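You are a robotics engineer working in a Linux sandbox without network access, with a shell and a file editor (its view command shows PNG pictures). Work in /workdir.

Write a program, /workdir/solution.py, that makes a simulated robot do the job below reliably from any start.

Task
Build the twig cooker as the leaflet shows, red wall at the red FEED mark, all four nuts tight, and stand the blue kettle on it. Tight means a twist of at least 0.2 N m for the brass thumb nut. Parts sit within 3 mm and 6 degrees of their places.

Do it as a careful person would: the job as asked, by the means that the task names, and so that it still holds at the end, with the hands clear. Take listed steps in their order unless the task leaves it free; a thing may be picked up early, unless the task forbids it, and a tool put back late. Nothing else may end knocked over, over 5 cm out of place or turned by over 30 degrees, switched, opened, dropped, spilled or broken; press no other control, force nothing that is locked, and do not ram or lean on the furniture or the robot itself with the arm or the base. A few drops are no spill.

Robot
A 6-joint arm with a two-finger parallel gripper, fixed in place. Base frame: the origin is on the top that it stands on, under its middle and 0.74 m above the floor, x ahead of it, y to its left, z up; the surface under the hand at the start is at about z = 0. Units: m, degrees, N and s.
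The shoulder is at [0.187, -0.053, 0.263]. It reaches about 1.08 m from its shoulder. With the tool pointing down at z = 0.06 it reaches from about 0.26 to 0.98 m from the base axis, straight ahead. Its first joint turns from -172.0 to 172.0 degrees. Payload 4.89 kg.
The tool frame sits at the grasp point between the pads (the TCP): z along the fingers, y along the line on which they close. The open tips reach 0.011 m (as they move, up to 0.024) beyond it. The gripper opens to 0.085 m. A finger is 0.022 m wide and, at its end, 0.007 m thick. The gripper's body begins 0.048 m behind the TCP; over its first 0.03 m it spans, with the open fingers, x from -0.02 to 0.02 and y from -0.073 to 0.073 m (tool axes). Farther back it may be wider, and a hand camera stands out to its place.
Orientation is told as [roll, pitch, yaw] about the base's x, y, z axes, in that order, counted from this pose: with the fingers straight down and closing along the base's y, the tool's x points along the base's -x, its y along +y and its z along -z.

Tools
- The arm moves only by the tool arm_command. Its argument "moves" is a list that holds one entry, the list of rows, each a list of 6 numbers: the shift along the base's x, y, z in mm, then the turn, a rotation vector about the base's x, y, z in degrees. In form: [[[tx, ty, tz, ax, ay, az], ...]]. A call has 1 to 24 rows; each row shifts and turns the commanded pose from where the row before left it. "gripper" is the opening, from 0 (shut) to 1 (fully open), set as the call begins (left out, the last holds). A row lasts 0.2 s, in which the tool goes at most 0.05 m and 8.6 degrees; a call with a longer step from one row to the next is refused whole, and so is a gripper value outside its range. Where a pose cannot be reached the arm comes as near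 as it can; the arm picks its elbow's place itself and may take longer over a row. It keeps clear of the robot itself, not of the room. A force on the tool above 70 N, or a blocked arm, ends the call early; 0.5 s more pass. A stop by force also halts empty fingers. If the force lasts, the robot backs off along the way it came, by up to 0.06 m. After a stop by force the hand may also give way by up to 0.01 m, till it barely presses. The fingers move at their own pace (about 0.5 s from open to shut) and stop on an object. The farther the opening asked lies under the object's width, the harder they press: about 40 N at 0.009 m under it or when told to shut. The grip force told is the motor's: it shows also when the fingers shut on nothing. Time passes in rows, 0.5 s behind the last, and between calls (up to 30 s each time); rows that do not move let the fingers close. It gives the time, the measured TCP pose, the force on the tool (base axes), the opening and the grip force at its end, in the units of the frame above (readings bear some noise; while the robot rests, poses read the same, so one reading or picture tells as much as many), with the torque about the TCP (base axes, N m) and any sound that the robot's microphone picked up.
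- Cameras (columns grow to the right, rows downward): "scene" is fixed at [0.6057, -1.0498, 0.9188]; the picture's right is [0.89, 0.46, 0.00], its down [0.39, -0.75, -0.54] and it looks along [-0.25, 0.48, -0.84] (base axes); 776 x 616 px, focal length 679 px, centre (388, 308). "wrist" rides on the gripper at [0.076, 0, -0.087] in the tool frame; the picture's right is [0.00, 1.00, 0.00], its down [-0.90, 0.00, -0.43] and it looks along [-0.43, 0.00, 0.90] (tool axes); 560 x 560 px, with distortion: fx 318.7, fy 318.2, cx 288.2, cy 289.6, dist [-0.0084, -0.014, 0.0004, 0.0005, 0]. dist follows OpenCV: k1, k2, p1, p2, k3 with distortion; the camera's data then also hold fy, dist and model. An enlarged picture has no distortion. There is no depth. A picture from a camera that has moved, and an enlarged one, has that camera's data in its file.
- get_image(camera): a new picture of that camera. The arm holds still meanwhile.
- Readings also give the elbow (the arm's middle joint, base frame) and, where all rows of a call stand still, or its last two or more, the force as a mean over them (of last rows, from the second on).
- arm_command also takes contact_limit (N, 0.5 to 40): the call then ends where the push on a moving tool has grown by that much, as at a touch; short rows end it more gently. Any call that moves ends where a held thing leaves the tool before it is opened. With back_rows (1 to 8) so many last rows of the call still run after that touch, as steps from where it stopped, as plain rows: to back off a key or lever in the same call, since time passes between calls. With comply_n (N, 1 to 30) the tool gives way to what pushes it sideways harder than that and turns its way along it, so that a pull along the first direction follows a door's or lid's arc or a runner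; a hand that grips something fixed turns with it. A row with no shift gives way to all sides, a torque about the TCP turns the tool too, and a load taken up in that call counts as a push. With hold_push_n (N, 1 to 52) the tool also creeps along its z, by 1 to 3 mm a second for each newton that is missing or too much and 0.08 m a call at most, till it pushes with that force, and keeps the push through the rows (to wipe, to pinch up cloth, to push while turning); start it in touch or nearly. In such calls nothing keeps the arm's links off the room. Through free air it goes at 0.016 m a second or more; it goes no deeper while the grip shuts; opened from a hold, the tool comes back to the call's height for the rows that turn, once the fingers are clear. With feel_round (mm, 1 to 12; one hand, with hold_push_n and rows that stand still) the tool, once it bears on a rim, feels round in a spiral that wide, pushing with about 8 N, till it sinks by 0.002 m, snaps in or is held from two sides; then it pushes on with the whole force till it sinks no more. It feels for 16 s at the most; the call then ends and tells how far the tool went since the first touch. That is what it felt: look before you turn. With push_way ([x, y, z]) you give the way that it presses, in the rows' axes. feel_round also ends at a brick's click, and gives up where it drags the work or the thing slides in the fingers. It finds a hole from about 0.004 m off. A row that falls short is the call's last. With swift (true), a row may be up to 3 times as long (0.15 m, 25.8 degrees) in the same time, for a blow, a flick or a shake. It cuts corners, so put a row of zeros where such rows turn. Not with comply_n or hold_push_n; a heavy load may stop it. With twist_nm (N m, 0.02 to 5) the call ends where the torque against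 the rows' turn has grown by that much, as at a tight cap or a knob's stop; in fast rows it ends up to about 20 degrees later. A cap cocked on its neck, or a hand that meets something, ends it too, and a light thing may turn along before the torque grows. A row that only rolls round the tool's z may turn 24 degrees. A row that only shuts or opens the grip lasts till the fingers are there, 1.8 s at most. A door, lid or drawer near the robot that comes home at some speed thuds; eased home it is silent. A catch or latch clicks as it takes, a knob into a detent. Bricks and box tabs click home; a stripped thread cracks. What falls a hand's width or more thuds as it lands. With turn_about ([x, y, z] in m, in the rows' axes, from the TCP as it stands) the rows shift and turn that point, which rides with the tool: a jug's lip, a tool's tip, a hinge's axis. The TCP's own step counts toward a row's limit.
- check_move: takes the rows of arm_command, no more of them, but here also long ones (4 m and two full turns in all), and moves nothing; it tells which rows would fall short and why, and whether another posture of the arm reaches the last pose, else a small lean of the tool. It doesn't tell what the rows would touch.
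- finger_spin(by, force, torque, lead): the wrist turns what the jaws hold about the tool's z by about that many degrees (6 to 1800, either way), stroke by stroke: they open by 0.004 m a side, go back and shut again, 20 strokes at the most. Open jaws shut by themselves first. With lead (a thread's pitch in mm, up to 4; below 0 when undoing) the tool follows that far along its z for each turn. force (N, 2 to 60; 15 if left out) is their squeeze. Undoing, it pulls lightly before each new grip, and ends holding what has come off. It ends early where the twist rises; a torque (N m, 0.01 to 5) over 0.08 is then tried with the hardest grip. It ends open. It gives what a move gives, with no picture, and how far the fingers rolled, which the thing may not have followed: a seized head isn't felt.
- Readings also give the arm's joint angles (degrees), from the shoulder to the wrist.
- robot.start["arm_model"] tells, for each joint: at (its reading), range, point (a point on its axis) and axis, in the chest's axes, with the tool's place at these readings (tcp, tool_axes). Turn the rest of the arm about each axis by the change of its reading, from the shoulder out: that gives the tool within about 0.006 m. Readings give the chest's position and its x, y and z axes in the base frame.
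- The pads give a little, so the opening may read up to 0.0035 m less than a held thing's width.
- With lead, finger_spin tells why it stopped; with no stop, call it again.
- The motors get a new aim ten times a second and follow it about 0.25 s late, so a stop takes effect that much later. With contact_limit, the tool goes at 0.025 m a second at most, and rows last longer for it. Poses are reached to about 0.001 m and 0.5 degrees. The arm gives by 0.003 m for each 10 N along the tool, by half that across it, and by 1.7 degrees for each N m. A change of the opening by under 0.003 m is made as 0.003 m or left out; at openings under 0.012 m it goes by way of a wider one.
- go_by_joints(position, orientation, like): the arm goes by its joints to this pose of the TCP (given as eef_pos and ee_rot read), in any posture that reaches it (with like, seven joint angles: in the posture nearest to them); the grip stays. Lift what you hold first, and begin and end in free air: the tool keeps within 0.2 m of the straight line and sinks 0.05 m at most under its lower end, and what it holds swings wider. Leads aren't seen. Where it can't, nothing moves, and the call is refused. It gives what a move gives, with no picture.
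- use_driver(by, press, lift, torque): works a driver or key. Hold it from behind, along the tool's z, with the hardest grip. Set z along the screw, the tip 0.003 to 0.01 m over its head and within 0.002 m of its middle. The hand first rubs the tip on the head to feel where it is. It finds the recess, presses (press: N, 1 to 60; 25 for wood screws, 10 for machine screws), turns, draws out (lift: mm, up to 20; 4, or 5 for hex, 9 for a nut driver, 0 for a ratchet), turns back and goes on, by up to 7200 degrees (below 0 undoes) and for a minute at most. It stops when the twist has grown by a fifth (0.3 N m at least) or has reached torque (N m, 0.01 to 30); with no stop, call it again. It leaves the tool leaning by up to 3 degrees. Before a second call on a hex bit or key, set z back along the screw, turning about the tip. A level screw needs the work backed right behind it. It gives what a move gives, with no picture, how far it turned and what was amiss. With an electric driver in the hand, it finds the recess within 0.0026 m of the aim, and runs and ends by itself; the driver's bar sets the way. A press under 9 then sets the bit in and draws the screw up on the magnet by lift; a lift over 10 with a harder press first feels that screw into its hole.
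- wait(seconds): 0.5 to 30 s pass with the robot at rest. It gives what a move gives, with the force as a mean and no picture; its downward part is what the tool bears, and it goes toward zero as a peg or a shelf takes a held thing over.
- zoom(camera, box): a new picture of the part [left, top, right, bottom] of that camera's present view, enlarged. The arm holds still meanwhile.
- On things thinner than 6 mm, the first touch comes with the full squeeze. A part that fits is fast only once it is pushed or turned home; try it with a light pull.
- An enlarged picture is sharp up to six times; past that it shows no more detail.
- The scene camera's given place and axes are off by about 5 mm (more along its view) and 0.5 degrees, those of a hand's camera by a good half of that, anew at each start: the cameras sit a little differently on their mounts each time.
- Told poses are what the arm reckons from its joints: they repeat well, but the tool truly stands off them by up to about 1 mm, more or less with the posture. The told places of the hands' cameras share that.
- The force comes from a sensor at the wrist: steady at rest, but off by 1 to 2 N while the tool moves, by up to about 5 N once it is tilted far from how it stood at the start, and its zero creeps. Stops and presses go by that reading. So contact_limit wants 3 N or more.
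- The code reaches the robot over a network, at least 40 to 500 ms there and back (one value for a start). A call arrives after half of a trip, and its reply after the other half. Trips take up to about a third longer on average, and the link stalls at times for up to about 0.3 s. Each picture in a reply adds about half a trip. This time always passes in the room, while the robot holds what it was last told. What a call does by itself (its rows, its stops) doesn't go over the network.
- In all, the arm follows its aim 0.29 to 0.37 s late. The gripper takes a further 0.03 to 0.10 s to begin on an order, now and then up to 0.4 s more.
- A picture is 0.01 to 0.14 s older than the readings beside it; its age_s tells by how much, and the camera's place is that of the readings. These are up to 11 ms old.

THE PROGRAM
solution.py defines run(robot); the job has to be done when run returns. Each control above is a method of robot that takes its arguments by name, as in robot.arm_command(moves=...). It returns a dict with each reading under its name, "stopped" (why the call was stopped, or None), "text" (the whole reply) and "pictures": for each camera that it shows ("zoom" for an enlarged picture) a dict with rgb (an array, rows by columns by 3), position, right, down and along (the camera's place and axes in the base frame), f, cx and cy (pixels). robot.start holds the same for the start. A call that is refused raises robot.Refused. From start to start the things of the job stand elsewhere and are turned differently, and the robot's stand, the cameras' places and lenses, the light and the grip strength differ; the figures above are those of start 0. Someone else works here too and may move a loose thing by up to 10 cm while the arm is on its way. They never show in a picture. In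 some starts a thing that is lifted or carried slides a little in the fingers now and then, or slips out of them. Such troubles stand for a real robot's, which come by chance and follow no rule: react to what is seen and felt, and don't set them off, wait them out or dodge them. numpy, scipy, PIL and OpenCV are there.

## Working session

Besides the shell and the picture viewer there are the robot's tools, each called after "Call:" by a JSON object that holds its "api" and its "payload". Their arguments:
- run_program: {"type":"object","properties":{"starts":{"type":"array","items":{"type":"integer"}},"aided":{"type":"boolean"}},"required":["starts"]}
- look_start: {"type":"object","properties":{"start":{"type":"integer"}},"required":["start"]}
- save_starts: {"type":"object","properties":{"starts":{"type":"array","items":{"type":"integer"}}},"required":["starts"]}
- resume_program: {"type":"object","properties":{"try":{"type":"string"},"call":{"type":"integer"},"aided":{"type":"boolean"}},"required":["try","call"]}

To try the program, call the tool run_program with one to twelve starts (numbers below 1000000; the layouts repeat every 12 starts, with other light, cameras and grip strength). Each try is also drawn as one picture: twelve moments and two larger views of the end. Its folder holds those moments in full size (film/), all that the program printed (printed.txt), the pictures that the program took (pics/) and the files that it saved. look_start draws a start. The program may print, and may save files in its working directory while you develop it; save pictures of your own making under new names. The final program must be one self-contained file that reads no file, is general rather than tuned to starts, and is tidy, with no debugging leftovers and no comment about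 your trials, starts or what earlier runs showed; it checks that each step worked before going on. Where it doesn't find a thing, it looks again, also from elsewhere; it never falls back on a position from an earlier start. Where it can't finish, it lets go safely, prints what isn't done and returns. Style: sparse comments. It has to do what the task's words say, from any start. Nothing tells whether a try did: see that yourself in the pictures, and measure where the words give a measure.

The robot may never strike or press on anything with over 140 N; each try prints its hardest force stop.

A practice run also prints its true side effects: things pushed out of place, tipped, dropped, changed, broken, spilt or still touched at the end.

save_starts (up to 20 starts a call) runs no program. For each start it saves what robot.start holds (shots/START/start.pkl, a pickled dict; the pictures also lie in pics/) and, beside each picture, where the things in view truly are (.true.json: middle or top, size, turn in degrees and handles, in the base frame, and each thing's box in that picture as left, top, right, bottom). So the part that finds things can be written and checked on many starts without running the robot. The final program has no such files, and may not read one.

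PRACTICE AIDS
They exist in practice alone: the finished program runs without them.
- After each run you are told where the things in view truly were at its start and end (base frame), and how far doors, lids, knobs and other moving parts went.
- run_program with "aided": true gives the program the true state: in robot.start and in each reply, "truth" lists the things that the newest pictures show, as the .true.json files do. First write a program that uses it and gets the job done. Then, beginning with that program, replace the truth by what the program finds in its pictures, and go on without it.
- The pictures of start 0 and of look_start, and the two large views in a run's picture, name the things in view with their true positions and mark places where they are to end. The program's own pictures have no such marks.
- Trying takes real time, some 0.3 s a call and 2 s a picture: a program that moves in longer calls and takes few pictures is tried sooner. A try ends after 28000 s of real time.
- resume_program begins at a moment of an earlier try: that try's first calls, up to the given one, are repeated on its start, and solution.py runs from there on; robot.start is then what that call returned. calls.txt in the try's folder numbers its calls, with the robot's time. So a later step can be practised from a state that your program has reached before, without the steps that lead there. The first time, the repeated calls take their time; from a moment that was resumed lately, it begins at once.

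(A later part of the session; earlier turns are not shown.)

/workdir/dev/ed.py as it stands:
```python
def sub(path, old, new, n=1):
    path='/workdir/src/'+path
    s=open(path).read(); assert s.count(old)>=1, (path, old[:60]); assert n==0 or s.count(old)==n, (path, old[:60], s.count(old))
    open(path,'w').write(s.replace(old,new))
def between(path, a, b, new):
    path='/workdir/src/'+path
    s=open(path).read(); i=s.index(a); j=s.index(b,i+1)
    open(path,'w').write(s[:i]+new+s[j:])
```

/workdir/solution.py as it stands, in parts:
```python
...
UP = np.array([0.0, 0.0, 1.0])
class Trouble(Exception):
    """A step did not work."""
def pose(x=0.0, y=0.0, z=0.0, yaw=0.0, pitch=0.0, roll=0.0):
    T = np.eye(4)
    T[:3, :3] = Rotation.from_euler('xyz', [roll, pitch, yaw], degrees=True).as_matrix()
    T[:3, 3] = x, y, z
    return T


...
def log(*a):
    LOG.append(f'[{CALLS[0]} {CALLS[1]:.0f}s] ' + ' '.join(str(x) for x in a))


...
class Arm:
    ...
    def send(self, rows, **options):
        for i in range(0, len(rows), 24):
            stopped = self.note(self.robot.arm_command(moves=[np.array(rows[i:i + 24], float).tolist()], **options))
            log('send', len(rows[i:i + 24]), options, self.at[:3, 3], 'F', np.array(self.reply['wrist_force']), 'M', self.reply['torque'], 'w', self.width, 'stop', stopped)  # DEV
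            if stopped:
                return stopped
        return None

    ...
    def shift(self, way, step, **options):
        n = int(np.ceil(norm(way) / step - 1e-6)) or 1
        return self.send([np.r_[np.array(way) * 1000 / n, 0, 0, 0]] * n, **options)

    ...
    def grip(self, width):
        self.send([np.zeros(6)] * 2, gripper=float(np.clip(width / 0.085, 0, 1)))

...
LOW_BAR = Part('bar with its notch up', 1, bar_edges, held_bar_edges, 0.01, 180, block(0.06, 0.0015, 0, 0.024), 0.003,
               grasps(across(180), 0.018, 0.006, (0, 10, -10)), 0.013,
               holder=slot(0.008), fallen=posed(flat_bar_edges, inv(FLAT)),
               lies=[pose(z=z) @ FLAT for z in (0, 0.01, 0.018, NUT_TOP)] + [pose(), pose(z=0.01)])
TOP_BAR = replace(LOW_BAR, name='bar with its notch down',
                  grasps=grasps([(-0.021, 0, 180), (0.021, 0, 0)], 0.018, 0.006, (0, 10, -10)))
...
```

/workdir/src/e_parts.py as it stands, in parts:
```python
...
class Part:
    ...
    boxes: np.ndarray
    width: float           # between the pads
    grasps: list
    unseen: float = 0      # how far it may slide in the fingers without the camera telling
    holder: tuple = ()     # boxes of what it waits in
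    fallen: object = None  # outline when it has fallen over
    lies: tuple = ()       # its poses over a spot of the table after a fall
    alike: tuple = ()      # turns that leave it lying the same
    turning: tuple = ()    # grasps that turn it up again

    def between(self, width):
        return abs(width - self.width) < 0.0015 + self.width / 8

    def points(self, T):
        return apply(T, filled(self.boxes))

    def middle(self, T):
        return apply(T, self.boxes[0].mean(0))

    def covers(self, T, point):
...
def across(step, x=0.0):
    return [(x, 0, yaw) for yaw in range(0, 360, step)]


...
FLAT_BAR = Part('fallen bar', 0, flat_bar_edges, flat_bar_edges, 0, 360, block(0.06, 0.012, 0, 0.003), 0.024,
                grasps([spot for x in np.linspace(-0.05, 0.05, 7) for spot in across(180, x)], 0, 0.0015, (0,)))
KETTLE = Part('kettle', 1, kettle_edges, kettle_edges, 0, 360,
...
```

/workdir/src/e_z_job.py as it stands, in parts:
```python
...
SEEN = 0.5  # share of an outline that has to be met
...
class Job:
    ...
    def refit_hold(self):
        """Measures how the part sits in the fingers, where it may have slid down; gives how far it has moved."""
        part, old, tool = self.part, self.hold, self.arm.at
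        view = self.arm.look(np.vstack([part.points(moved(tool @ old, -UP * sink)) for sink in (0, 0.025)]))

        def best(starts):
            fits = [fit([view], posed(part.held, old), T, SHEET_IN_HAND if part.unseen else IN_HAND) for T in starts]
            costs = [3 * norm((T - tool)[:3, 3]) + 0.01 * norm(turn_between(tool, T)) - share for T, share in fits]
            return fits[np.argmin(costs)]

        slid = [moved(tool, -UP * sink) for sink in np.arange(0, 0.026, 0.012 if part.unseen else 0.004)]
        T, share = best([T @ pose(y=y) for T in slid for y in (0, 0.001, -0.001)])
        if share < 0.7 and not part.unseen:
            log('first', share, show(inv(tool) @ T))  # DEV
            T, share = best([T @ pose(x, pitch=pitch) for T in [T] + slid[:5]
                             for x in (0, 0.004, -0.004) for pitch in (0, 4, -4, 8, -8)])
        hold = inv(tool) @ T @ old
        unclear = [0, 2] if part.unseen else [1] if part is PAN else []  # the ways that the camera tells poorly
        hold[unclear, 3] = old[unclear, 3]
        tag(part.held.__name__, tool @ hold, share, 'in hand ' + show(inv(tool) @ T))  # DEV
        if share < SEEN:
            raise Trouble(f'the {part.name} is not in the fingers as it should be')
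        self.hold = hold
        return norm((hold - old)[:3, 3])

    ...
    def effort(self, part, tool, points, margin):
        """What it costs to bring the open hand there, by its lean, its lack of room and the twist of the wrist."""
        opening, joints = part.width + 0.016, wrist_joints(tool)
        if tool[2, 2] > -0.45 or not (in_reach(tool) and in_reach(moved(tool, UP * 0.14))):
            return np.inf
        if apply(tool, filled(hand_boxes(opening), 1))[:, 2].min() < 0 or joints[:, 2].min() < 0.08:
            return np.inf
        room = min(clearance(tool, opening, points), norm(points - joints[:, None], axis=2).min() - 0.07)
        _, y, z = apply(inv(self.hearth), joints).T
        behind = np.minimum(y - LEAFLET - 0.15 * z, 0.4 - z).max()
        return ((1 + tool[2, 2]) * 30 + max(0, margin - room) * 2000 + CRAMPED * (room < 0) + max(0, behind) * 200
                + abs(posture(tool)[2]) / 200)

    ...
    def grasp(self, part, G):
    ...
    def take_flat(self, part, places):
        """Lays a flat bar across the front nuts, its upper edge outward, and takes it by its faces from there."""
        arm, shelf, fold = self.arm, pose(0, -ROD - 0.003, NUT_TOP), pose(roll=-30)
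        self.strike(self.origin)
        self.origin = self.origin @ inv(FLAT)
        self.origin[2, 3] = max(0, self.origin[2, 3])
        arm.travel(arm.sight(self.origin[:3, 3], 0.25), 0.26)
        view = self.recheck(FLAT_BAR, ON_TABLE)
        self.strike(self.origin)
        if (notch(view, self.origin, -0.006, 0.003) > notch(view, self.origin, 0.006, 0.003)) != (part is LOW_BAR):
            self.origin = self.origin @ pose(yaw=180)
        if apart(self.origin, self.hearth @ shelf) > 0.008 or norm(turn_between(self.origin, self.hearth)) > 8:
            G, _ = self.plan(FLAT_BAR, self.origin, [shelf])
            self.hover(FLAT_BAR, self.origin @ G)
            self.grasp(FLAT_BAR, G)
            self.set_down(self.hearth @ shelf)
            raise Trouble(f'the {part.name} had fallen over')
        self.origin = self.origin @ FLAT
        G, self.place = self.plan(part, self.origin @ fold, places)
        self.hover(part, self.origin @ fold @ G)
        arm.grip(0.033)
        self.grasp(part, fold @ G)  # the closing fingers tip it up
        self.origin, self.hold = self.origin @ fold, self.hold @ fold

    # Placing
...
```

```bash
cd /workdir && cat dev/lg.py dev/ov.py; grep -v ' send ' runs/036_start408/log.txt | cut -c1-220 | head -80
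```

```text
"""lg.py RUN step[-step] [-s]: compact log of steps"""
import sys,re,glob
run=(glob.glob(f'/workdir/runs/{sys.argv[1]}') or glob.glob(f'/workdir/runs/{sys.argv[1]}*'))[0]
a,*b=sys.argv[2].split(':'); a=int(a); b=int(b[0]) if b else a
k=-1
for l in open(run+'/log.txt'):
    m=re.search(r'CHECKPOINT (\d+)',l)
    if m: k=int(m.group(1))
    if not a<=k<=b: continue
    if 'mean force' in l and len(l)<75: continue
    if ('] send' in l and '-s' not in sys.argv and 'stop None' in l) or '>> arm_command stopped' in l or ('] spot' in l and '-p' not in sys.argv): continue
    l=re.sub(r'(\d+\.\d\d\d\d)\d+',r'\1',l.rstrip())
    if '] fit' in l and ('in hand' in l or 'placed' in l or 'hearth' in l): l=re.sub(r'\([^)]*\) ','',l,count=1)
    if '] send' in l and '-s' not in sys.argv: l=re.sub(r' w [\d.]+ stop.*',' STOP',l) if 'force on the tool changed' in l else l
    print(l[:int(sys.argv[-1]) if sys.argv[-1].isdigit() and len(sys.argv)>3 else 200])
import sys,glob,pickle,importlib.util,numpy as np,cv2
def lib(path='/workdir/dev/cur.py'):
    sp=importlib.util.spec_from_file_location('s',path); m=importlib.util.module_from_spec(sp); sys.modules['s']=m; sp.loader.exec_module(m); return m
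def folder(run):
    return (glob.glob(f'/workdir/runs/{run}') or glob.glob(f'/workdir/runs/{run}*'))[0]
def shots(run):
    run=folder(run)
    D=pickle.load(open(run+'/shots.pkl','rb'))
    if 'jpg' not in D[0]:
        for d,f in zip(D,[f for f in sorted(glob.glob(run+'/pics/*.png')) if not f.split('/')[-1].startswith('000')]): d['file']=f
    return D
def view(S,d,mount=None):
    rgb=cv2.imdecode(d['jpg'],1) if 'jpg' in d else cv2.imread(d['file'])[...,::-1].copy()
    return S.View(dict(d['picture'],rgb=rgb),d['mount'] if mount is None else mount).past(d['tool'],S.hand_boxes(d['width'])[:-2])
def draw(S,v,fits,gain=1.3,sc=1,text=''):
    im=cv2.resize(np.clip(v.rgb*gain,0,255).astype(np.uint8),None,fx=sc,fy=sc,interpolation=cv2.INTER_CUBIC)
    for model,T in fits:
        E=v.outline(model,T)
        if not len(E): continue
        E=S.turned(E,T)
        for a,b in zip(v.project(E[:,:3]-E[:,3:6]*.2),v.project(E[:,:3]+E[:,3:6]*.2)):
            cv2.line(im,tuple(map(int,(a+.5)*sc*16-8)),tuple(map(int,(b+.5)*sc*16-8)),(0,255,0),1,cv2.LINE_AA,4)
    cv2.putText(im,text,(4,16),0,.5,(255,255,0),1,cv2.LINE_AA)
    return im[...,::-1]
def sheet(ims,out='/workdir/v/a.png',cols=3):
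    h=max(i.shape[0] for i in ims); w=max(i.shape[1] for i in ims)
    ims=[np.pad(i,((0,h-i.shape[0]),(0,w-i.shape[1]),(0,0))) for i in ims]
    cols=min(cols,len(ims))
    while len(ims)%cols: ims.append(ims[0]*0)
    cv2.imwrite(out,np.vstack([np.hstack(ims[i:i+cols]) for i in range(0,len(ims),cols)]))
if __name__=='__main__':
    S=lib(); ims=[]; args=[a for a in sys.argv[1:] if a!='-n']; n=sum(a.isdigit() and not a.startswith('0') or a=='0' for a in args[1:])
    for k in args:
        if '_' in k or (len(k)==3 and k[0]=='0'): D=shots(k); continue
        d=D[int(k)]; v=view(S,d)
        f=[(getattr(S,m if m.endswith('_edges') else m+'_edges'),T) for m,T,_ in d['fits'] if hasattr(S,m+'_edges') or hasattr(S,m)]
        ims.append(draw(S,v,[] if '-n' in sys.argv else f,text=k+' '+' '.join(f'{m} {s if s is None else round(s,2)}' for m,_,s in d['fits']),sc=1 if n<=6 else .75))
    sheet(ims,cols=3 if len(ims)<=6 else 4)
[542 0s] CHECKPOINT 15
[542 0s] plan bar with its notch up 8.58 (0.00 0.00 36.00 | 180.00 0.00 -0.00) (0.00 0.00 122.50 | 0.00 0.00 0.00)
[544 1048s] truth format [{'name': 'cooker hearth', 'centre': [0.277, -0.516, 0.065], 'size': [0.176, 0.198, 0.129], 'yaw': 85.0, 'tilt': 0, 'foot_top_z': [0.0, 0.129]}, {'name': 'grooved post', 'centre': [0.326, -0.585,
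[544 1048s] fit bar_edges (492.88 -735.75 9.97 | -0.00 -0.00 85.25) 1.0 shot 0  TRUE [0.1 0.7 0. ] tilt 0
[544 1048s] notch [1.  1.  1.  1.  1.  1.  0.6 0.5 0.3 0.4 0.4 0.9 0.5 1.  1.  1.  1.  1.  1. ]
[546 1054s] fit bar_edges (492.71 -736.07 9.87 | -0.00 -0.00 85.30) 1.0 shot 1  TRUE [0.3 1.1 0.1] tilt 0
[548 1056s] fit bar_edges (492.54 -736.07 9.94 | -0.00 -0.00 85.28) 0.95 shot 2  TRUE [0.5 1.1 0.1] tilt 0
[549 1058s]    >> arm_command mean force: [0.33, -0.08, 0.49]
[549 1058s] hold vs nominal (0.04 0.04 -0.04 | 0.10 0.10 -0.08) grip 40.0 0.0029
[551 1060s] fit held_bar_edges (493.01 -736.11 49.44 | -0.03 0.10 85.28) 0.96 shot 3 in hand (0.01 0.59 10.01 | 0.07 0.00 -0.08) TRUE [-1.   1.1 -0.4] tilt 0
[554 1065s]    >> arm_command mean force: [0.28, 0.69, -0.57]
[555 1066s]    >> arm_command mean force: [0.36, 0.69, -0.48]
[555 1066s] DROPPED bar with its notch up
[558 1071s] fit held_bar_edges (267.43 -515.49 174.75 | -0.14 0.40 84.87) 0.42 shot 4 in hand (0.00 1.08 1.28 | -0.01 0.00 0.51) TRUE [ 175.6 -215.6 -164.7] tilt 180
[558 1071s] TROUBLE the bar with its notch up is not in the fingers as it should be
[559 1072s]    >> arm_command mean force: [0.28, -0.43, 0.09]
[561 1073s] truth [('pot bar', [0.468, -0.734, 0.012], 90.0, 90), ('pot bar', [0.443, -0.731, 0.022], 85.0, 180)]
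[562 1073s] fit bar_edges (267.86 -515.89 122.40 | -0.10 -0.04 83.75) 0.09 shot 6 placed (0.23 -0.89 -0.19 | 0.01 -0.00 -1.47) TRUE [ 175.2 -215.1 -112.4] tilt 180
[562 1073s] NOTE second look
[564 1076s] fit bar_edges (268.01 -514.76 120.40 | -0.10 -0.16 83.63) 0.1 shot 7 placed (1.36 -0.94 -2.18 | 0.01 -0.12 -1.59) TRUE [ 175.  -216.2 -110.4] tilt 180
[564 1076s] NOTE second look
[566 1080s] fit bar_edges (268.25 -515.01 116.03 | -0.08 -0.04 83.89) 0.13 shot 8 placed (1.13 -1.19 -6.56 | 0.03 -0.00 -1.33) TRUE [ 174.8 -216.  -106. ] tilt 180
[566 1080s] NOTE second look
[566 1080s] TROUBLE the bar with its notch up is not in its place
[568 1081s] truth [('pot bar', [0.468, -0.734, 0.012], 90.0, 90), ('pot bar', [0.443, -0.731, 0.022], 85.0, 180)]
[575 1093s] spot bar with its notch up (456.27 -734.37 11.27 | 89.59 -0.00 90.17) 1.0 1.5
[575 1093s] spot bar with its notch up (443.27 -731.68 9.70 | -0.00 0.00 -94.73) 1.0 1.48
[575 1093s] spot bar with its notch up (480.27 -734.29 11.44 | 90.41 0.00 -89.83) 1.0 1.42
[575 1093s] spot bar with its notch up (480.27 -734.30 11.43 | 90.37 -0.00 -89.83) 1.0 1.4
[575 1093s] spot bar with its notch up (441.81 -749.28 9.69 | -0.00 0.00 -94.71) 0.85 1.25
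[575 1093s] spot bar with its notch up (444.91 -711.73 9.72 | -0.00 0.00 -94.73) 0.85 1.24
[575 1093s] spot bar with its notch up (480.20 -714.15 11.47 | 90.45 -0.00 -89.86) 0.71 1.06
[575 1093s] spot bar with its notch up (456.21 -718.33 11.31 | 89.55 0.00 90.14) 0.76 1.03
[575 1093s] spot bar with its notch up (456.34 -758.00 11.29 | 89.68 -0.00 90.20) 0.66 1.0
[575 1093s] spot bar with its notch up (480.20 -714.28 11.45 | 90.40 0.01 -89.86) 0.71 0.99
[575 1093s] spot bar with its notch up (489.16 -745.27 0.82 | 82.56 0.00 85.30) 0.63 0.97
[575 1093s] spot bar with its notch up (480.33 -756.26 11.49 | 90.47 0.00 -89.81) 0.68 0.96
[575 1093s] spot bar with its notch up (439.69 -775.06 9.68 | -0.00 -0.00 -94.69) 0.63 0.95
[575 1093s] spot bar with its notch up (446.97 -686.97 9.75 | -0.00 0.00 -94.74) 0.62 0.93
[575 1093s] spot bar with its notch up (456.34 -759.56 11.27 | 89.53 0.01 90.20) 0.65 0.92
[575 1093s] spot bar with its notch up (489.16 -745.27 0.84 | 82.60 0.00 85.30) 0.63 0.91
[575 1093s] spot bar with its notch up (490.68 -727.01 0.89 | 82.64 0.00 85.31) 0.61 0.91
[575 1093s] spot bar with its notch up (490.68 -726.95 0.93 | 82.67 0.01 85.32) 0.61 0.88
[575 1093s] spot bar with its notch up (443.26 -732.09 -0.53 | 0.00 -0.00 85.29) 0.48 0.85
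[575 1093s] spot bar with its notch up (441.57 -752.58 -0.67 | -0.00 0.00 -94.67) 0.45 0.77
[575 1093s] spot bar with its notch up (443.17 -741.00 129.94 | 79.34 -0.04 -94.44) 0.39 0.69
[575 1093s] spot bar with its notch up (445.31 -707.26 -0.50 | -0.00 -0.00 85.20) 0.36 0.68
[575 1093s] spot bar with its notch up (506.55 -744.72 24.58 | 110.03 0.00 -94.75) 0.4 0.66
[575 1093s] spot bar with its notch up (486.12 -718.50 16.45 | 69.93 0.03 85.28) 0.39 0.64
[575 1093s] spot bar with its notch up (509.26 -720.80 -1.46 | -0.00 -0.00 84.58) 0.27 0.54
[575 1093s] spot bar with its notch up (417.59 -776.17 129.97 | 103.34 -0.01 85.31) 0.26 0.53
[575 1093s] spot bar with its notch up (552.90 -680.48 134.13 | 89.46 0.00 89.84) 0.3 0.52
[575 1093s] spot bar with its notch up (465.93 -707.25 134.06 | 68.14 -0.15 -94.43) 0.3 0.51
[575 1093s] spot bar with its notch up (485.07 -740.16 -0.28 | -0.00 -0.00 80.80) 0.21 0.5
[575 1093s] spot bar with its notch up (445.59 -708.59 135.32 | 99.07 0.03 -85.67) 0.16 0.43
[575 1093s] NOTE examined bar with its notch up [90]
[575 1093s] fit <lambda> (456.27 -734.37 11.27 | 89.59 -0.00 90.17) None shot 12 
[578 1101s] fit flat_bar_edges (468.05 -734.39 9.58 | -0.41 -0.00 90.17) 1.0 shot 13  TRUE [ 0.   0.4 -9.6] tilt 90
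[578 1101s] notch [1.  1.  1.  1.  1.  1.  1.  0.5 0.5 0.5 0.5 0.7 1.  1.  1.  1.  1.  1.  1. ]
[578 1101s] notch [1. 1. 1. 1. 1. 1. 1. 1. 1. 1. 1. 1. 1. 1. 1. 1. 1. 1. 1.]
[578 1101s] plan fallen bar 1042.16 (50.00 0.00 22.50 | 180.00 0.00 -0.00) (0.00 -68.00 132.50 | 0.00 0.00 0.00)
[583 1112s] fit flat_bar_edges (467.65 -734.70 9.69 | -0.41 0.00 90.18) 1.0 shot 14  TRUE [ 0.4  0.7 -9.7] tilt 90
[584 1114s]    >> arm_command stopped in row 4: the force on the tool changed by as much as was asked; the commanded pose now lies on the row's line, as far along as the tool got
[584 1114s] TROUBLE the arm did not get to [ 0.467 -0.685  0.032]: stopped in row 4: the force on the tool changed by as much as was asked; the commanded pose now lies on the row's line, as far along as the tool got
[586 1117s] truth [('pot bar', [0.468, -0.734, 0.012], 90.0, 90), ('pot bar', [0.444, -0.731, 0.022], 85.0, 173)]
[593 1131s] spot bar with its notch up (446.11 -732.39 9.62 | 0.00 -0.00 85.23) 1.0 1.48
[593 1131s] spot bar with its notch up (456.65 -734.73 11.14 | 89.49 0.00 90.18) 0.97 1.46
[593 1131s] spot bar with its notch up (456.65 -734.73 11.15 | 89.50 0.00 90.18) 0.97 1.37
[593 1131s] spot bar with its notch up (456.65 -734.73 11.13 | 89.47 -0.00 90.19) 0.97 1.36
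[593 1131s] spot bar with its notch up (444.27 -754.40 9.61 | -0.00 -0.00 -94.77) 0.8 1.2
[593 1131s] spot bar with its notch up (447.97 -710.17 9.62 | 0.00 -0.00 85.23) 0.79 1.17
[593 1131s] spot bar with its notch up (456.58 -712.84 11.08 | 89.35 0.00 90.15) 0.69 1.03
[593 1131s] spot bar with its notch up (480.73 -757.88 11.37 | 90.42 0.00 -89.81) 0.66 0.99
[593 1131s] spot bar with its notch up (490.09 -745.66 1.45 | 81.47 -0.00 85.19) 0.61 0.96
[593 1131s] spot bar with its notch up (480.72 -757.15 11.37 | 90.41 -0.01 -89.81) 0.67 0.96
[593 1131s] spot bar with its notch up (456.73 -757.83 11.20 | 89.57 -0.00 90.19) 0.67 0.94
[593 1131s] spot bar with its notch up (442.36 -777.30 9.63 | -0.00 -0.00 -94.79) 0.61 0.94
[593 1131s] spot bar with its notch up (480.58 -711.63 11.39 | 90.76 -0.00 -89.86) 0.65 0.93
[593 1131s] spot bar with its notch up (490.09 -745.66 1.47 | 81.50 -0.00 85.19) 0.61 0.92
[593 1131s] spot bar with its notch up (515.34 -728.53 5.00 | 98.45 -0.00 -94.74) 0.61 0.92
```

```bash
cd /workdir && python dev/ov.py 036 10 11 12 13 14 15
```

```text
(no output)
```

View /workdir/v/a.png

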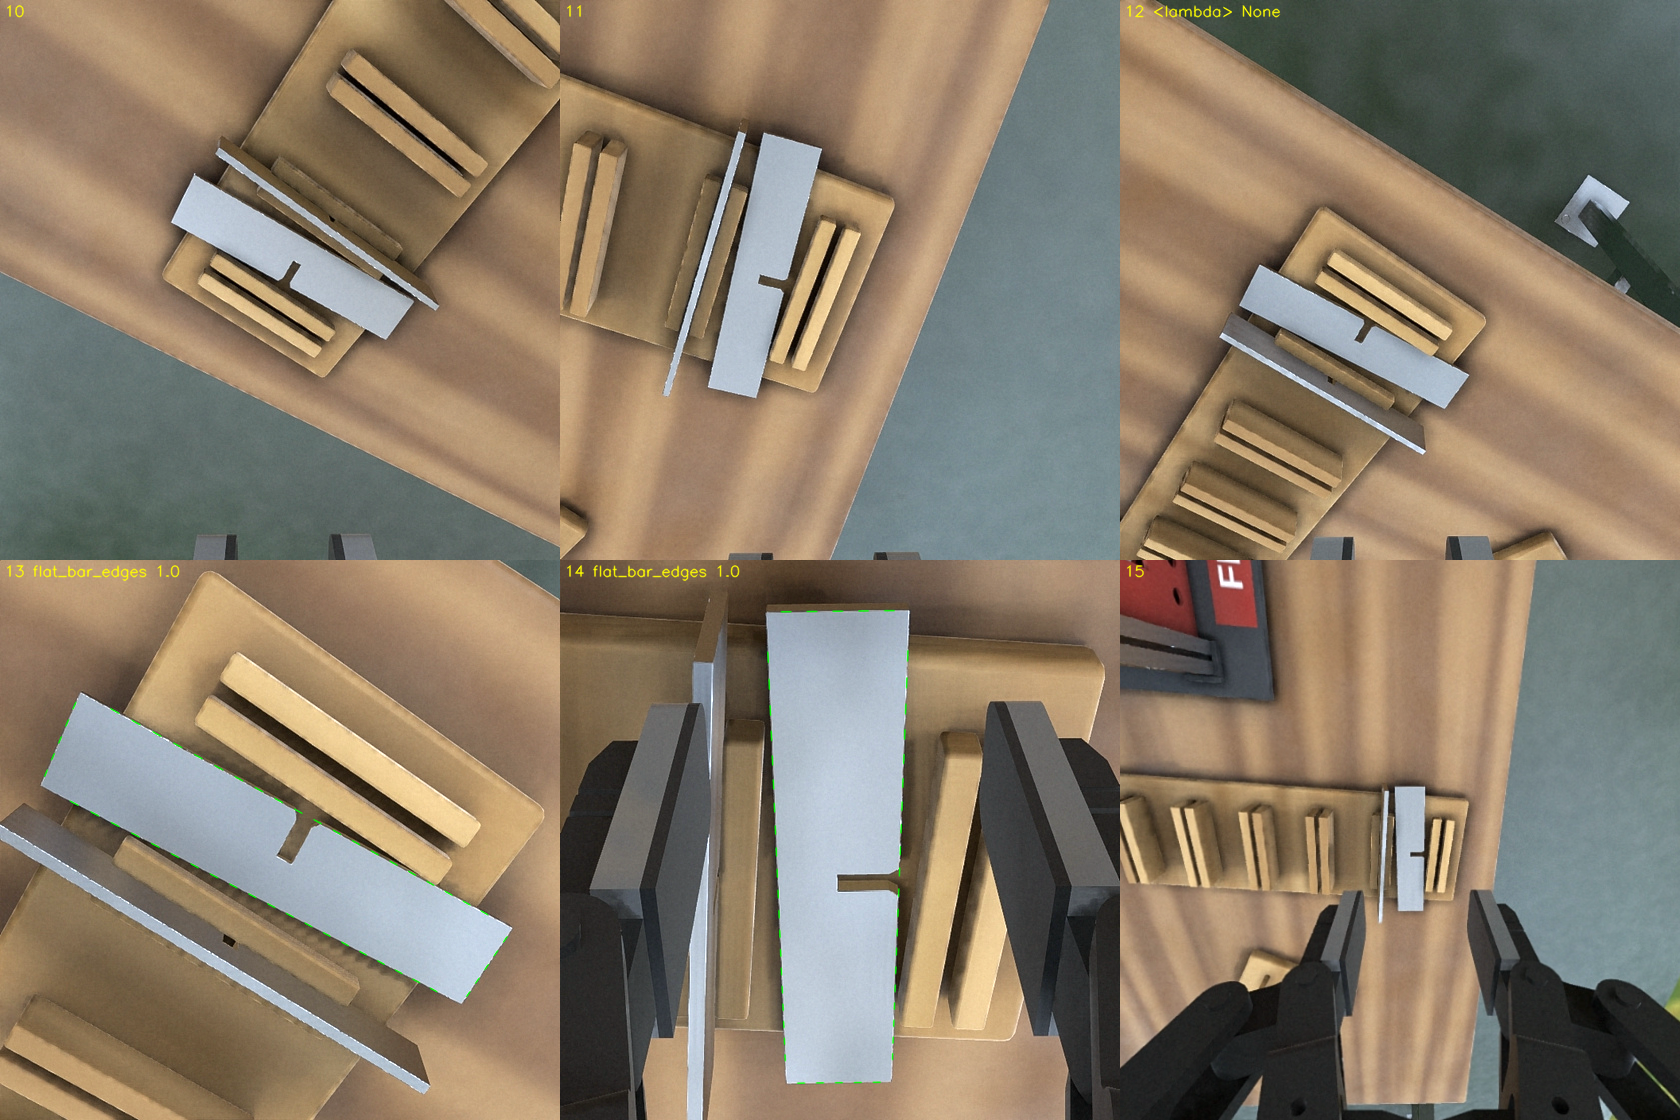

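```bash
cd /workdir && grep -n "0\.016" src/e_z_job.py src/e_parts.py | cut -c1-170; python - <<'EOF'
import sys; sys.path.insert(0,'dev')
from ed import *
sub('e_parts.py', """    turning: tuple = ()    # grasps that turn it up again

""", """    turning: tuple = ()    # grasps that turn it up again
    play: float = 0.016    # how much wider the fingers open round it

""")
sub('e_parts.py', """for spot in across(180, x)], 0, 0.0015, (0,)))""", """for spot in across(180, x)], 0, 0.0007, (0,)),
                play=0.006)""")
import re
s=open('src/e_z_job.py').read()
s=s.replace('part.width + 0.016','part.width + part.play')
open('src/e_z_job.py','w').write(s)
EOF
HACK=bar python mk.py 18 032_start408 15
```

```text
src/e_z_job.py:244:        opening, joints = part.width + 0.016, wrist_joints(tool)
src/e_z_job.py:288:        self.arm.travel(moved(T, UP * (height - T[2, 3])), height, gripper=(part.width + 0.016) / 0.085)
src/e_z_job.py:337:        arm.grip(part.width + 0.016)
src/e_z_job.py:552:            arm.grip(arm.width + 0.016)
src/e_parts.py:56:            grasps(across(90), 0.085, 0.016, (0, 8, -8, 16, -16, 22, 28, 34, 40)),
src/e_parts.py:63:           grasps(along_rim(0.056, range(0, 360, 15)), 0.016, 0.009, (0, 12, -12)))
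src/e_parts.py:99:              grasps(across(180), 0.112, 0.016, (0, 10, -10, 20, -20, 30, -30), (0, 12, -12, 24, -24)))
runs/032_start408 call 542
```

Call:
{"api": "resume_program", "payload": {"try": "032_start408", "call": 542, "aided": true}}

```text
start 408: the program ran to its end; ended at 1467 s after 229 calls; force stops 0; side effects: none; picture: runs/037_start408/film.png
truly, at the start (base frame, m): cooker hearth middle [0.278, -0.517, 0.065], turned 85.0 degrees; grooved post middle [0.353, -0.955, 0.062], turned 62.0 degrees; grooved post middle [0.377, -0.911, 0.062], turned 62.0 degrees; grooved post middle [0.292, -0.922, 0.062], turned 62.0 degrees; grooved post middle [0.315, -0.878, 0.062], turned 62.0 degrees; feed wall middle [0.393, -0.727, 0.06], turned 86.0 degrees; vented wall middle [0.343, -0.723, 0.06], turned 86.0 degrees; vented wall middle [0.293, -0.719, 0.06], turned 86.0 degrees; vented wall middle [0.243, -0.715, 0.06], turned 86.0 degrees; ash pan middle [0.446, -0.292, 0.012], turned 84.0 degrees; fire grate middle [0.448, -0.118, 0.014], turned 95.0 degrees; top plate middle [0.239, -0.276, 0.01], turned 87.0 degrees; pot bar middle [0.493, -0.735, 0.022], turned 86.0 degrees; pot bar middle [0.444, -0.731, 0.022], turned 86.0 degrees; blue billy kettle middle [0.198, -0.107, 0.06], turned 167.0 degrees; brass thumb nut middle [0.503, -0.608, 0.009], turned 83.0 degrees
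truly, at the end (base frame, m): cooker hearth middle [0.277, -0.516, 0.065], turned 85.0 degrees; grooved post middle [0.326, -0.585, 0.062], turned -5.0 degrees; grooved post middle [0.337, -0.456, 0.062], turned 86.0 degrees; grooved post middle [0.207, -0.446, 0.062], turned -5.0 degrees; feed wall middle [0.332, -0.52, 0.062], turned 85.0 degrees; vented wall middle [0.271, -0.451, 0.062], turned 176.0 degrees; vented wall middle [0.262, -0.581, 0.062], turned 176.0 degrees; top plate middle [0.267, -0.515, 0.121], turned 85.0 degrees; pot bar middle [0.267, -0.515, 0.135], turned 85.0 degrees; pot bar middle [0.267, -0.515, 0.135], turned 175.0 degrees; blue billy kettle middle [0.267, -0.504, 0.206], turned 86.0 degrees; brass thumb nut middle [0.326, -0.585, 0.124], turned 44.0 degrees; brass thumb nut middle [0.336, -0.456, 0.124], turned 27.0 degrees; brass thumb nut middle [0.207, -0.446, 0.124], turned 40.0 degrees; cooker leaflet middle [-0.007, -0.509, 0.133], turned 96.0 degrees; slotted block middle [0.368, -0.725, 0.016], turned 85.0 degrees
the bar with its notch up is not in the fingers as it should be; trying again
the bar with its notch up is not in its place; trying again
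the bar with its notch up had fallen over; trying again
the bar with its notch down has left the fingers; trying again
the bar with its notch down is not in its place; trying again
the bar with its notch down had fallen over; trying again
```

```bash
cd /workdir && grep -v ' send \|] spot\|mean force' runs/037_start408/log.txt | cut -c1-210 | sed -n 20,140p
```

```text
[568 1080s] NOTE second look
[570 1083s] fit bar_edges (267.03 -515.63 122.37 | -0.11 -0.08 84.06) 0.11 shot 10 placed (0.52 0.05 -0.19 | 0.01 -0.04 -1.26) TRUE [ 176.  -215.4 -112.4] tilt 180
[570 1083s] NOTE second look
[570 1083s] TROUBLE the bar with its notch up is not in its place
[572 1084s] truth [('pot bar', [0.471, -0.734, 0.012], 85.0, 90), ('pot bar', [0.443, -0.731, 0.022], 85.0, 180)]
[579 1096s] NOTE examined bar with its notch up [90]
[579 1096s] fit <lambda> (459.60 -733.55 11.11 | 89.78 -0.00 85.29) None shot 14 
[582 1105s] fit flat_bar_edges (471.29 -734.60 9.53 | -0.22 0.00 85.29) 0.9 shot 15  TRUE [-0.2  0.6 -9.5] tilt 90
[582 1105s] notch [1.  1.  1.  1.  1.  1.  1.  0.6 0.5 0.5 0.5 0.7 1.  1.  1.  1.  1.  1.  1. ]
[582 1105s] notch [1. 1. 1. 1. 1. 1. 1. 1. 1. 1. 1. 1. 1. 1. 1. 1. 1. 1. 1.]
[582 1105s] plan fallen bar 1045.54 (50.00 0.00 23.30 | 180.00 0.00 -0.00) (0.00 -68.00 132.50 | 0.00 0.00 0.00)
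[587 1116s] fit flat_bar_edges (470.64 -734.75 9.67 | -0.22 0.00 85.27) 1.0 shot 16  TRUE [ 0.4  0.7 -9.7] tilt 90
[589 1119s] fit flat_bar_edges (470.75 -734.69 9.52 | -0.22 0.00 85.27) 1.0 shot 17  TRUE [ 0.3  0.7 -9.5] tilt 90
[590 1120s] hold vs nominal (0.34 1.15 1.39 | 0.08 -0.20 -0.17) grip 44.7 0.0239
[596 1135s]    >> arm_command stopped in row 5: the force on the tool changed by as much as was asked; the commanded pose now lies on the row's line, as far along as the tool got
[598 1138s] TROUBLE the bar with its notch up had fallen over
[600 1139s] truth [('pot bar', [0.335, -0.521, 0.134], 86.0, 90), ('pot bar', [0.443, -0.731, 0.022], 85.0, 180)]
[607 1151s] NOTE examined bar with its notch up [90]
[607 1151s] fit <lambda> (347.42 -522.34 134.02 | 89.98 -0.00 -94.33) None shot 21 
[609 1158s] fit flat_bar_edges (335.06 -521.44 132.55 | -0.02 -0.00 -94.31) 1.0 shot 22  TRUE [ -0.1   0.4 -10.5] tilt 90
[609 1158s] notch [1. 1. 1. 1. 1. 1. 1. 1. 1. 1. 1. 1. 1. 1. 1. 1. 1. 1. 1.]
[609 1158s] notch [1.  1.  1.  1.  1.  1.  1.  0.5 0.6 0.6 0.6 0.6 1.  1.  1.  1.  1.  1.  1. ]
[609 1158s] plan bar with its notch up 40.4 (0.00 0.00 36.00 | 180.00 0.00 -0.00) (0.00 0.00 122.50 | 0.00 0.00 0.00)
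[614 1169s] fit <lambda> (322.81 -520.68 134.08 | 90.02 -0.00 85.64) 1.0 shot 23 
[616 1172s] fit <lambda> (322.83 -520.54 134.15 | 90.02 -0.00 85.60) 1.0 shot 24 
[617 1173s] hold vs nominal (-0.11 0.60 0.08 | -0.38 0.31 0.06) grip 40.6 0.0032
[621 1180s] fit held_bar_edges (266.66 -516.48 173.92 | -0.12 0.10 85.22) 0.93 shot 25 in hand (-0.01 -0.11 4.19 | 0.08 -0.00 0.18) TRUE [ 0.4  0.5 -4.9] tilt 0
[622 1180s] fit closed_edges (267.43 -516.08 0.17 | -0.11 -0.04 85.33) 0.81 shot 26 hearth (0.02 -0.14 0.11 | 0.00 -0.00 0.02)
[627 1188s] lined up 5 [ 0.2838 -0.0009 -0.152 ] [ 0.2278 -0.1107  0.1155]
[628 1188s] fit held_bar_edges (267.07 -516.15 148.82 | -0.06 0.20 85.22) 1.0 shot 27 in hand (-0.00 0.16 2.57 | -0.03 -0.00 0.00) TRUE [-0.1  1.1 -4.8] tilt 0
[630 1196s]    >> arm_command stopped in row 7: the force on the tool changed by as much as was asked; the commanded pose now lies on the row's line, as far along as the tool got
[630 1196s] bottom (-0.12 -0.32 127.45 | 0.06 0.14 -0.12)
[632 1203s]    >> arm_command stopped in row 5: the force on the tool changed by as much as was asked; the commanded pose now lies on the row's line, as far along as the tool got
[632 1203s] bottom (-1.20 1.00 127.46 | -0.74 0.33 -0.02)
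[634 1213s]    >> arm_command stopped in row 5: the force on the tool changed by as much as was asked; the commanded pose now lies on the row's line, as far along as the tool got
[634 1213s] bottom (-1.97 0.83 126.97 | -1.24 0.43 0.18)
[637 1215s] fit bar_edges (266.83 -518.18 122.72 | -0.12 -0.10 85.43) 1.0 shot 28 placed (-2.06 0.18 0.05 | -0.00 -0.07 0.10) TRUE [0.2 1.2 0.3] tilt 0
[637 1215s] NOTE second look
[639 1218s] fit bar_edges (266.84 -518.13 122.85 | -0.14 -0.07 85.45) 0.98 shot 29 placed (-2.01 0.18 0.19 | -0.03 -0.04 0.11) TRUE [0.2 1.1 0.1] tilt 0
[639 1218s] CHECKPOINT 16
[639 1218s] plan bar with its notch down 8.87 (-21.00 0.00 36.00 | 180.00 0.00 -0.00) (0.00 0.00 122.50 | 0.00 0.00 90.00)
[641 1222s] fit bar_edges (443.54 -731.87 10.09 | -0.00 -0.00 85.30) 1.0 shot 30  TRUE [-0.5  0.9 -0.1] tilt 180
[644 1229s] fit bar_edges (443.40 -732.27 9.69 | -0.00 -0.00 85.22) 1.0 shot 31  TRUE [-0.4  1.3  0.3] tilt 180
[646 1232s] fit bar_edges (443.42 -732.22 9.90 | -0.00 -0.00 85.26) 0.91 shot 32  TRUE [-0.4  1.2  0.1] tilt 180
[647 1233s] hold vs nominal (-0.27 0.91 0.40 | 0.20 -0.20 -0.16) grip 38.8 0.0029
[649 1236s] fit held_bar_edges (442.69 -732.18 49.40 | -0.23 -0.20 85.23) 0.83 shot 33 in hand (0.00 0.32 -4.05 | -0.03 -0.00 -0.03) TRUE [0.4 1.2 0.6] tilt 180
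[653 1241s] DROPPED bar with its notch down
[656 1247s] fit held_bar_edges (267.60 -517.99 190.68 | 0.13 0.40 175.75) 0.58 shot 34 in hand (-0.00 -1.63 2.06 | 0.06 0.00 -0.42) TRUE [ -0.5   1.  -67.7] tilt 0
[657 1247s] fit closed_edges (267.60 -515.94 0.17 | -0.11 -0.04 85.28) 0.99 shot 35 hearth (0.16 -0.16 0.00 | -0.00 0.00 -0.05)
[663 1257s] lined up 6 [-0.1345 -0.1755 -0.0892] [ 0.0473 -0.219   0.0274]
[664 1257s] fit held_bar_edges (267.65 -514.05 164.76 | -0.04 -0.10 175.07) 0.54 shot 36 in hand (0.00 1.67 -3.02 | -0.06 0.00 0.18) TRUE [ -0.7  -2.9 -41.8] tilt 0
[666 1260s] lined up 2 [ 0.205  -0.1389 -0.0892] [-0.0171 -0.2133  0.2034]
[667 1260s] fit held_bar_edges (266.98 -517.72 164.76 | 0.04 -0.10 175.33) 0.54 shot 37 in hand (-0.00 -1.74 -0.46 | 0.07 0.00 -0.26) TRUE [  0.    0.7 -41.8] tilt 0
[670 1274s] bottom (-2.56 0.18 113.79 | 0.07 -0.21 90.05)
[670 1274s] TROUBLE the bar with its notch down has left the fingers
[673 1277s] truth [('pot bar', [0.468, -0.74, 0.012], 90.0, 90)]
[674 1277s] fit bar_edges (267.76 -515.61 123.40 | -0.03 0.11 172.73) 0.16 shot 39 placed (-0.38 -0.41 0.72 | 0.01 0.00 -2.55) TRUE [-0.7 -1.4 -0.4] tilt 0
[674 1277s] NOTE second look
[676 1280s] fit bar_edges (269.21 -516.18 122.71 | -0.03 0.10 173.95) 0.18 shot 40 placed (-1.87 0.03 0.04 | 0.01 -0.01 -1.32) TRUE [-2.2 -0.8  0.3] tilt 0
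[676 1280s] NOTE second look
[678 1283s] fit bar_edges (267.17 -515.71 124.17 | -0.03 0.10 173.06) 0.15 shot 41 placed (0.20 -0.27 1.50 | 0.01 -0.02 -2.21) TRUE [-0.1 -1.3 -1.2] tilt 0
[678 1283s] NOTE second look
[678 1283s] TROUBLE the bar with its notch down is not in its place
[680 1285s] truth [('pot bar', [0.468, -0.74, 0.012], 90.0, 90)]
[687 1297s] NOTE examined bar with its notch down [90]
[687 1297s] fit <lambda> (480.33 -741.04 11.43 | 90.20 0.00 -89.66) None shot 45 
[690 1307s] fit flat_bar_edges (468.15 -741.10 9.73 | 0.20 0.00 -89.65) 1.0 shot 46  TRUE [-0.1  1.1 -9.7] tilt 90
[690 1307s] notch [1.  1.  1.  1.  1.  1.  1.  0.7 0.5 0.6 0.6 0.7 1.  1.  1.  1.  1.  1.  1. ]
[690 1307s] notch [1. 1. 1. 1. 1. 1. 1. 1. 1. 1. 1. 1. 1. 1. 1. 1. 1. 1. 1.]
[690 1307s] plan fallen bar 1039.77 (-50.00 0.00 23.30 | 180.00 0.00 -0.00) (0.00 -68.00 132.50 | 0.00 0.00 0.00)
[695 1320s] fit flat_bar_edges (467.97 -741.20 9.77 | -0.20 -0.00 90.34) 1.0 shot 47  TRUE [ 0.1  1.2 -9.8] tilt 90
[697 1323s] fit flat_bar_edges (467.90 -741.41 9.36 | -0.20 -0.00 90.30) 1.0 shot 48  TRUE [  0.1   1.4 -10.4] tilt 90
[698 1324s] hold vs nominal (0.49 0.39 1.44 | -0.20 0.10 0.20) grip 45.2 0.0239
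[704 1339s]    >> arm_command stopped in row 5: the force on the tool changed by as much as was asked; the commanded pose now lies on the row's line, as far along as the tool got
[706 1342s] TROUBLE the bar with its notch down had fallen over
[708 1343s] truth [('pot bar', [0.335, -0.521, 0.134], 85.0, 90)]
[715 1355s] NOTE examined bar with its notch down [90]
[715 1355s] fit <lambda> (323.80 -520.29 134.34 | 90.13 -0.00 85.15) None shot 52 
[717 1362s] fit flat_bar_edges (335.72 -521.35 132.86 | 0.13 -0.00 85.17) 1.0 shot 53  TRUE [ -0.7   0.3 -10.9] tilt 90
[717 1362s] notch [1. 1. 1. 1. 1. 1. 1. 1. 1. 1. 1. 1. 1. 1. 1. 1. 1. 1. 1.]
[717 1362s] notch [1.  1.  1.  1.  1.  1.  1.  0.5 0.3 0.3 0.3 0.6 1.  1.  1.  1.  1.  1.  1. ]
[717 1362s] plan bar with its notch down 40.67 (-21.00 0.00 36.00 | 180.00 0.00 -0.00) (0.00 0.00 122.50 | 0.00 0.00 90.00)
[722 1374s] fit <lambda> (323.49 -520.61 134.04 | 90.13 -0.00 85.11) 1.0 shot 54 
[724 1376s] fit <lambda> (323.37 -520.54 133.98 | 90.13 -0.00 85.11) 1.0 shot 55 
[725 1378s] hold vs nominal (0.51 0.73 -0.09 | -0.17 -0.18 -0.10) grip 39.7 0.0032
[729 1387s] fit held_bar_edges (267.09 -517.01 187.68 | -0.14 0.40 175.06) 0.88 shot 56 in hand (-0.00 -0.62 1.72 | -0.03 0.00 0.24) TRUE [-1.   1.  -4.7] tilt 177
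[730 1387s] fit closed_edges (267.35 -515.93 0.38 | -0.11 -0.04 85.30) 0.98 shot 57 hearth (-0.01 0.25 0.21 | -0.00 -0.00 0.03)
[733 1392s] lined up 3 [ 0.1752  0.2319 -0.548 ] [-0.2069 -0.099  -0.2595]
[734 1392s] fit held_bar_edges (266.92 -516.40 165.43 | -0.22 -0.00 175.49) 0.84 shot 58 in hand (0.00 -0.20 2.10 | 0.02 -0.00 0.07) TRUE [-0.9  0.4 -5.4] tilt 177
[736 1400s]    >> arm_command stopped in row 10: the force on the tool changed by as much as was asked; the commanded pose now lies on the row's line, as far along as the tool got
[736 1400s] bottom (-0.01 -0.05 139.55 | -0.18 -0.12 90.19)
[738 1406s]    >> arm_command stopped in row 5: the force on the tool changed by as much as was asked; the commanded pose now lies on the row's line, as far along as the tool got
[738 1406s] bottom (-0.81 -0.36 129.22 | 0.02 0.79 89.79)
[740 1423s]    >> arm_command stopped in row 5: the force on the tool changed by as much as was asked; the commanded pose now lies on the row's line, as far along as the tool got
[740 1423s] bottom (-0.15 -0.42 128.36 | 0.62 0.69 88.89)
[743 1425s] fit bar_edges (267.00 -516.05 123.05 | -0.04 0.12 174.55) 1.0 shot 59 placed (0.10 0.08 0.17 | 0.00 0.00 -0.75) TRUE [ 0.   1.1 -0. ] tilt 0
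[743 1425s] NOTE second look
[745 1428s] fit bar_edges (267.00 -516.05 123.09 | -0.06 0.10 174.55) 1.0 shot 60 placed (0.10 0.08 0.22 | -0.03 -0.02 -0.75) TRUE [ 0.   1.1 -0.1] tilt 0
[745 1428s] CHECKPOINT 17
[745 1428s] plan kettle 3.9 (-2.74 0.00 119.52 | 180.00 -20.00 -0.00) (0.00 0.00 146.50 | 0.00 0.00 0.00)
[747 1433s] fit kettle_edges (209.16 -110.71 -1.36 | 0.00 0.00 166.41) 0.85 shot 61  TRUE [-1.   1.2  1.4] tilt 0
[749 1436s] fit kettle_edges (209.35 -110.58 -1.47 | 0.00 0.00 166.06) 0.92 shot 62  TRUE [-1.2  1.   1.5] tilt 0
[751 1439s] fit kettle_edges (209.38 -110.80 -1.22 | 0.00 0.00 166.19) 0.84 shot 63  TRUE [-1.2  1.3  1.2] tilt 0
[752 1440s] hold vs nominal (0.13 -0.57 -0.27 | -0.10 -0.00 0.01) grip 44.3 0.0137
[756 1446s] fit kettle_edges (237.21 -110.58 43.00 | -0.11 -0.05 165.80) 0.87 shot 64 in hand (0.78 -0.88 -0.16 | -0.34 0.05 0.34) TRUE [-1.1  1.1  1. ] tilt 0
[759 1452s] fit kettle_edges (268.33 -518.59 175.91 | -0.41 0.51 84.87) 0.92 shot 65 in hand (-0.99 0.49 1.20 | -0.43 -0.16 0.30) TRUE [-0.9  1.6  1.2] tilt 0
[760 1452s] fit screwed_edges (267.06 -516.58 0.38 | -0.11 -0.04 85.31) 1.0 shot 66 hearth (-0.68 0.24 0.01 | -0.00 -0.00 0.01)
[763 1458s] lined up 3 [0.1624 0.2206 0.3552] [ 0.04   -0.1839 -0.0339]
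[764 1458s] fit kettle_edges (266.62 -516.91 152.56 | 0.59 0.19 85.75) 0.82 shot 67 in hand (0.65 1.13 -0.87 | 0.63 -0.16 -0.20) TRUE [-1.   1.3  1.5] tilt 0
[766 1463s]    >> arm_command stopped in row 6: the force on the tool changed by as much as was asked; the commanded pose now lies on the row's line, as far along as the tool got
[766 1463s] bottom (0.50 0.29 145.58 | 0.61 0.22 0.41)
[769 1465s] fit kettle_edges (266.96 -516.16 144.97 | -0.12 0.10 85.81) 0.87 shot 68 placed (0.51 -0.15 -1.92 | -0.00 0.14 0.50) TRUE [-0.6  1.6  1.1] tilt 0
[769 1465s] CHECKPOINT 18
[771 1467s] END (267.06 -516.58 0.38 | -0.11 -0.04 85.31) [('cooker hearth', [0.277, -0.516, 0.065], 85.0, 0), ('grooved post', [0.326, -0.585, 0.062], -5.0, 0), ('grooved post', [0.337, -0.456, 0.062], 86.0, 0
```

View /workdir/runs/037_start408/film.png

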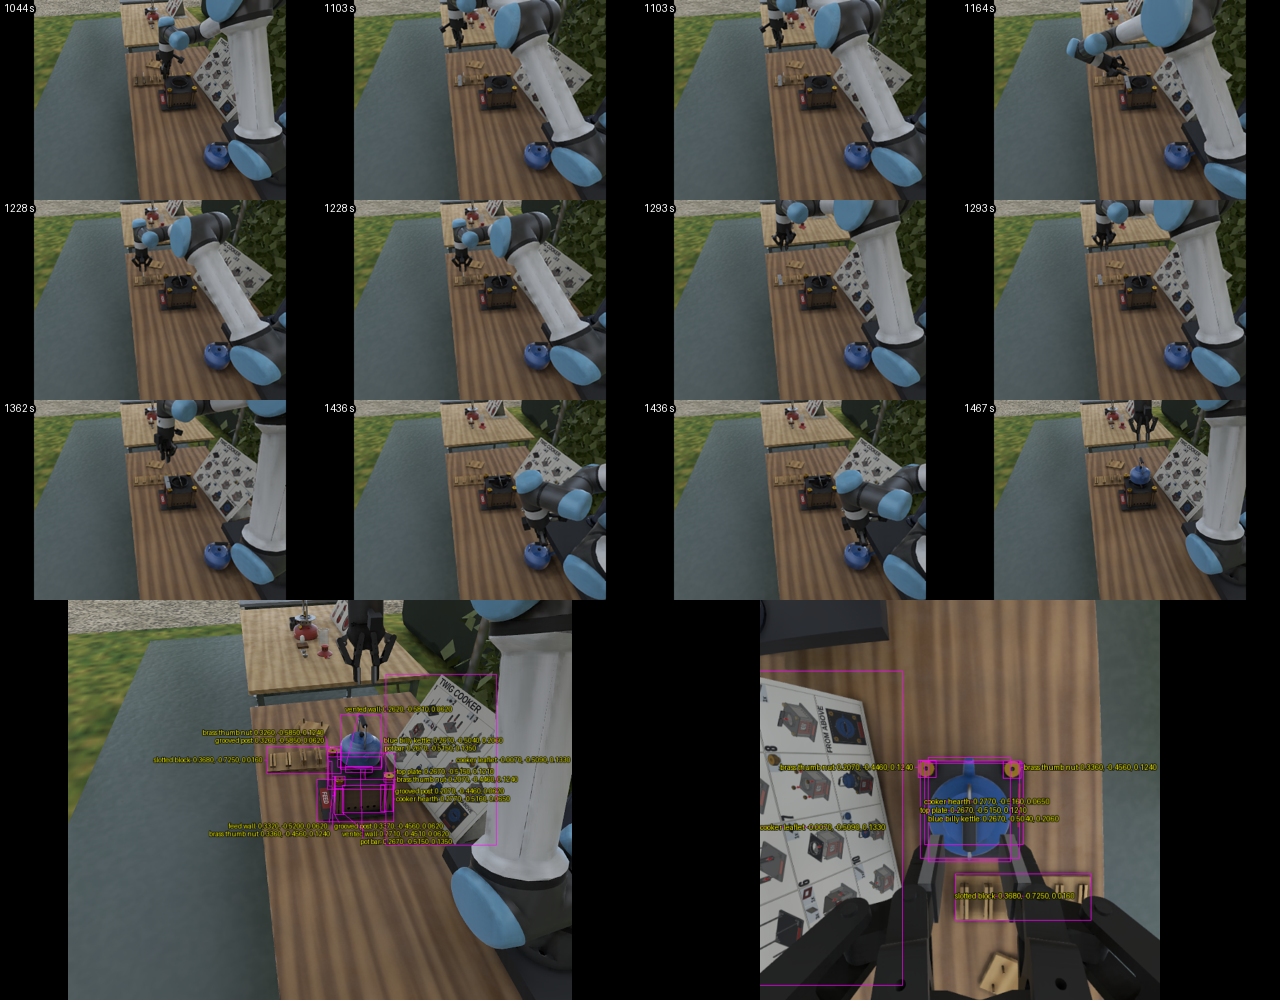

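```bash
cd /workdir && python - <<'EOF'
import sys; sys.path.insert(0,'dev')
from ed import *
sub('e_z_job.py', """        self.grasp(part, fold @ G)  # the closing fingers tip it up
        self.origin, self.hold = self.origin @ fold, self.hold @ fold
""", """        self.grasp(part, fold @ G)  # the closing fingers tip it up and push it out a little
        self.origin, self.hold = self.origin @ fold, self.hold @ fold @ pose(z=-0.004)
""")
sub('e_z_job.py', """        if share < SEEN:
            raise Trouble(f'the {part.name} is not in the fingers as it should be')""", """        if share < SEEN or not part.between(self.arm.width):
            raise Trouble(f'the {part.name} is not in the fingers as it should be')""")
EOF
cat > dev/h_bar.py <<'EOF'
def HACK(job):
    arm, real = job.arm, job.aim
    drops = {LOW_BAR.name: MODES[0], TOP_BAR.name: MODES[1]}

    def aim(entry):
        mode = drops.pop(job.part.name, None)
        if mode is not None:
            x = job.origin[:3, 0] * np.sign(job.origin[:3, 0] @ (job.hearth - job.origin)[:3, 3])
            y = job.origin[:3, 1] * np.sign(job.origin[:3, 1] @ (job.hearth - job.origin)[:3, 3])
            arm.shift(UP * mode[2], 0.01)
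            arm.shift(x * mode[0] + y * mode[1], 0.01)
            arm.send([np.r_[0, 0, 0, x * mode[3]]] * 3)
            arm.grip(0.02)
            arm.grip(0)
            log('DROPPED', job.part.name)
        return real(entry)
    job.aim = aim
EOF
HACK=bar python mk.py 17 024_start206 15; echo 'MODES = (0.12, 0.0, 0.01, 6), (0.0, 0.02, 0.06, -3)' >> solution.py
```

```text
runs/024_start206 call 544
```

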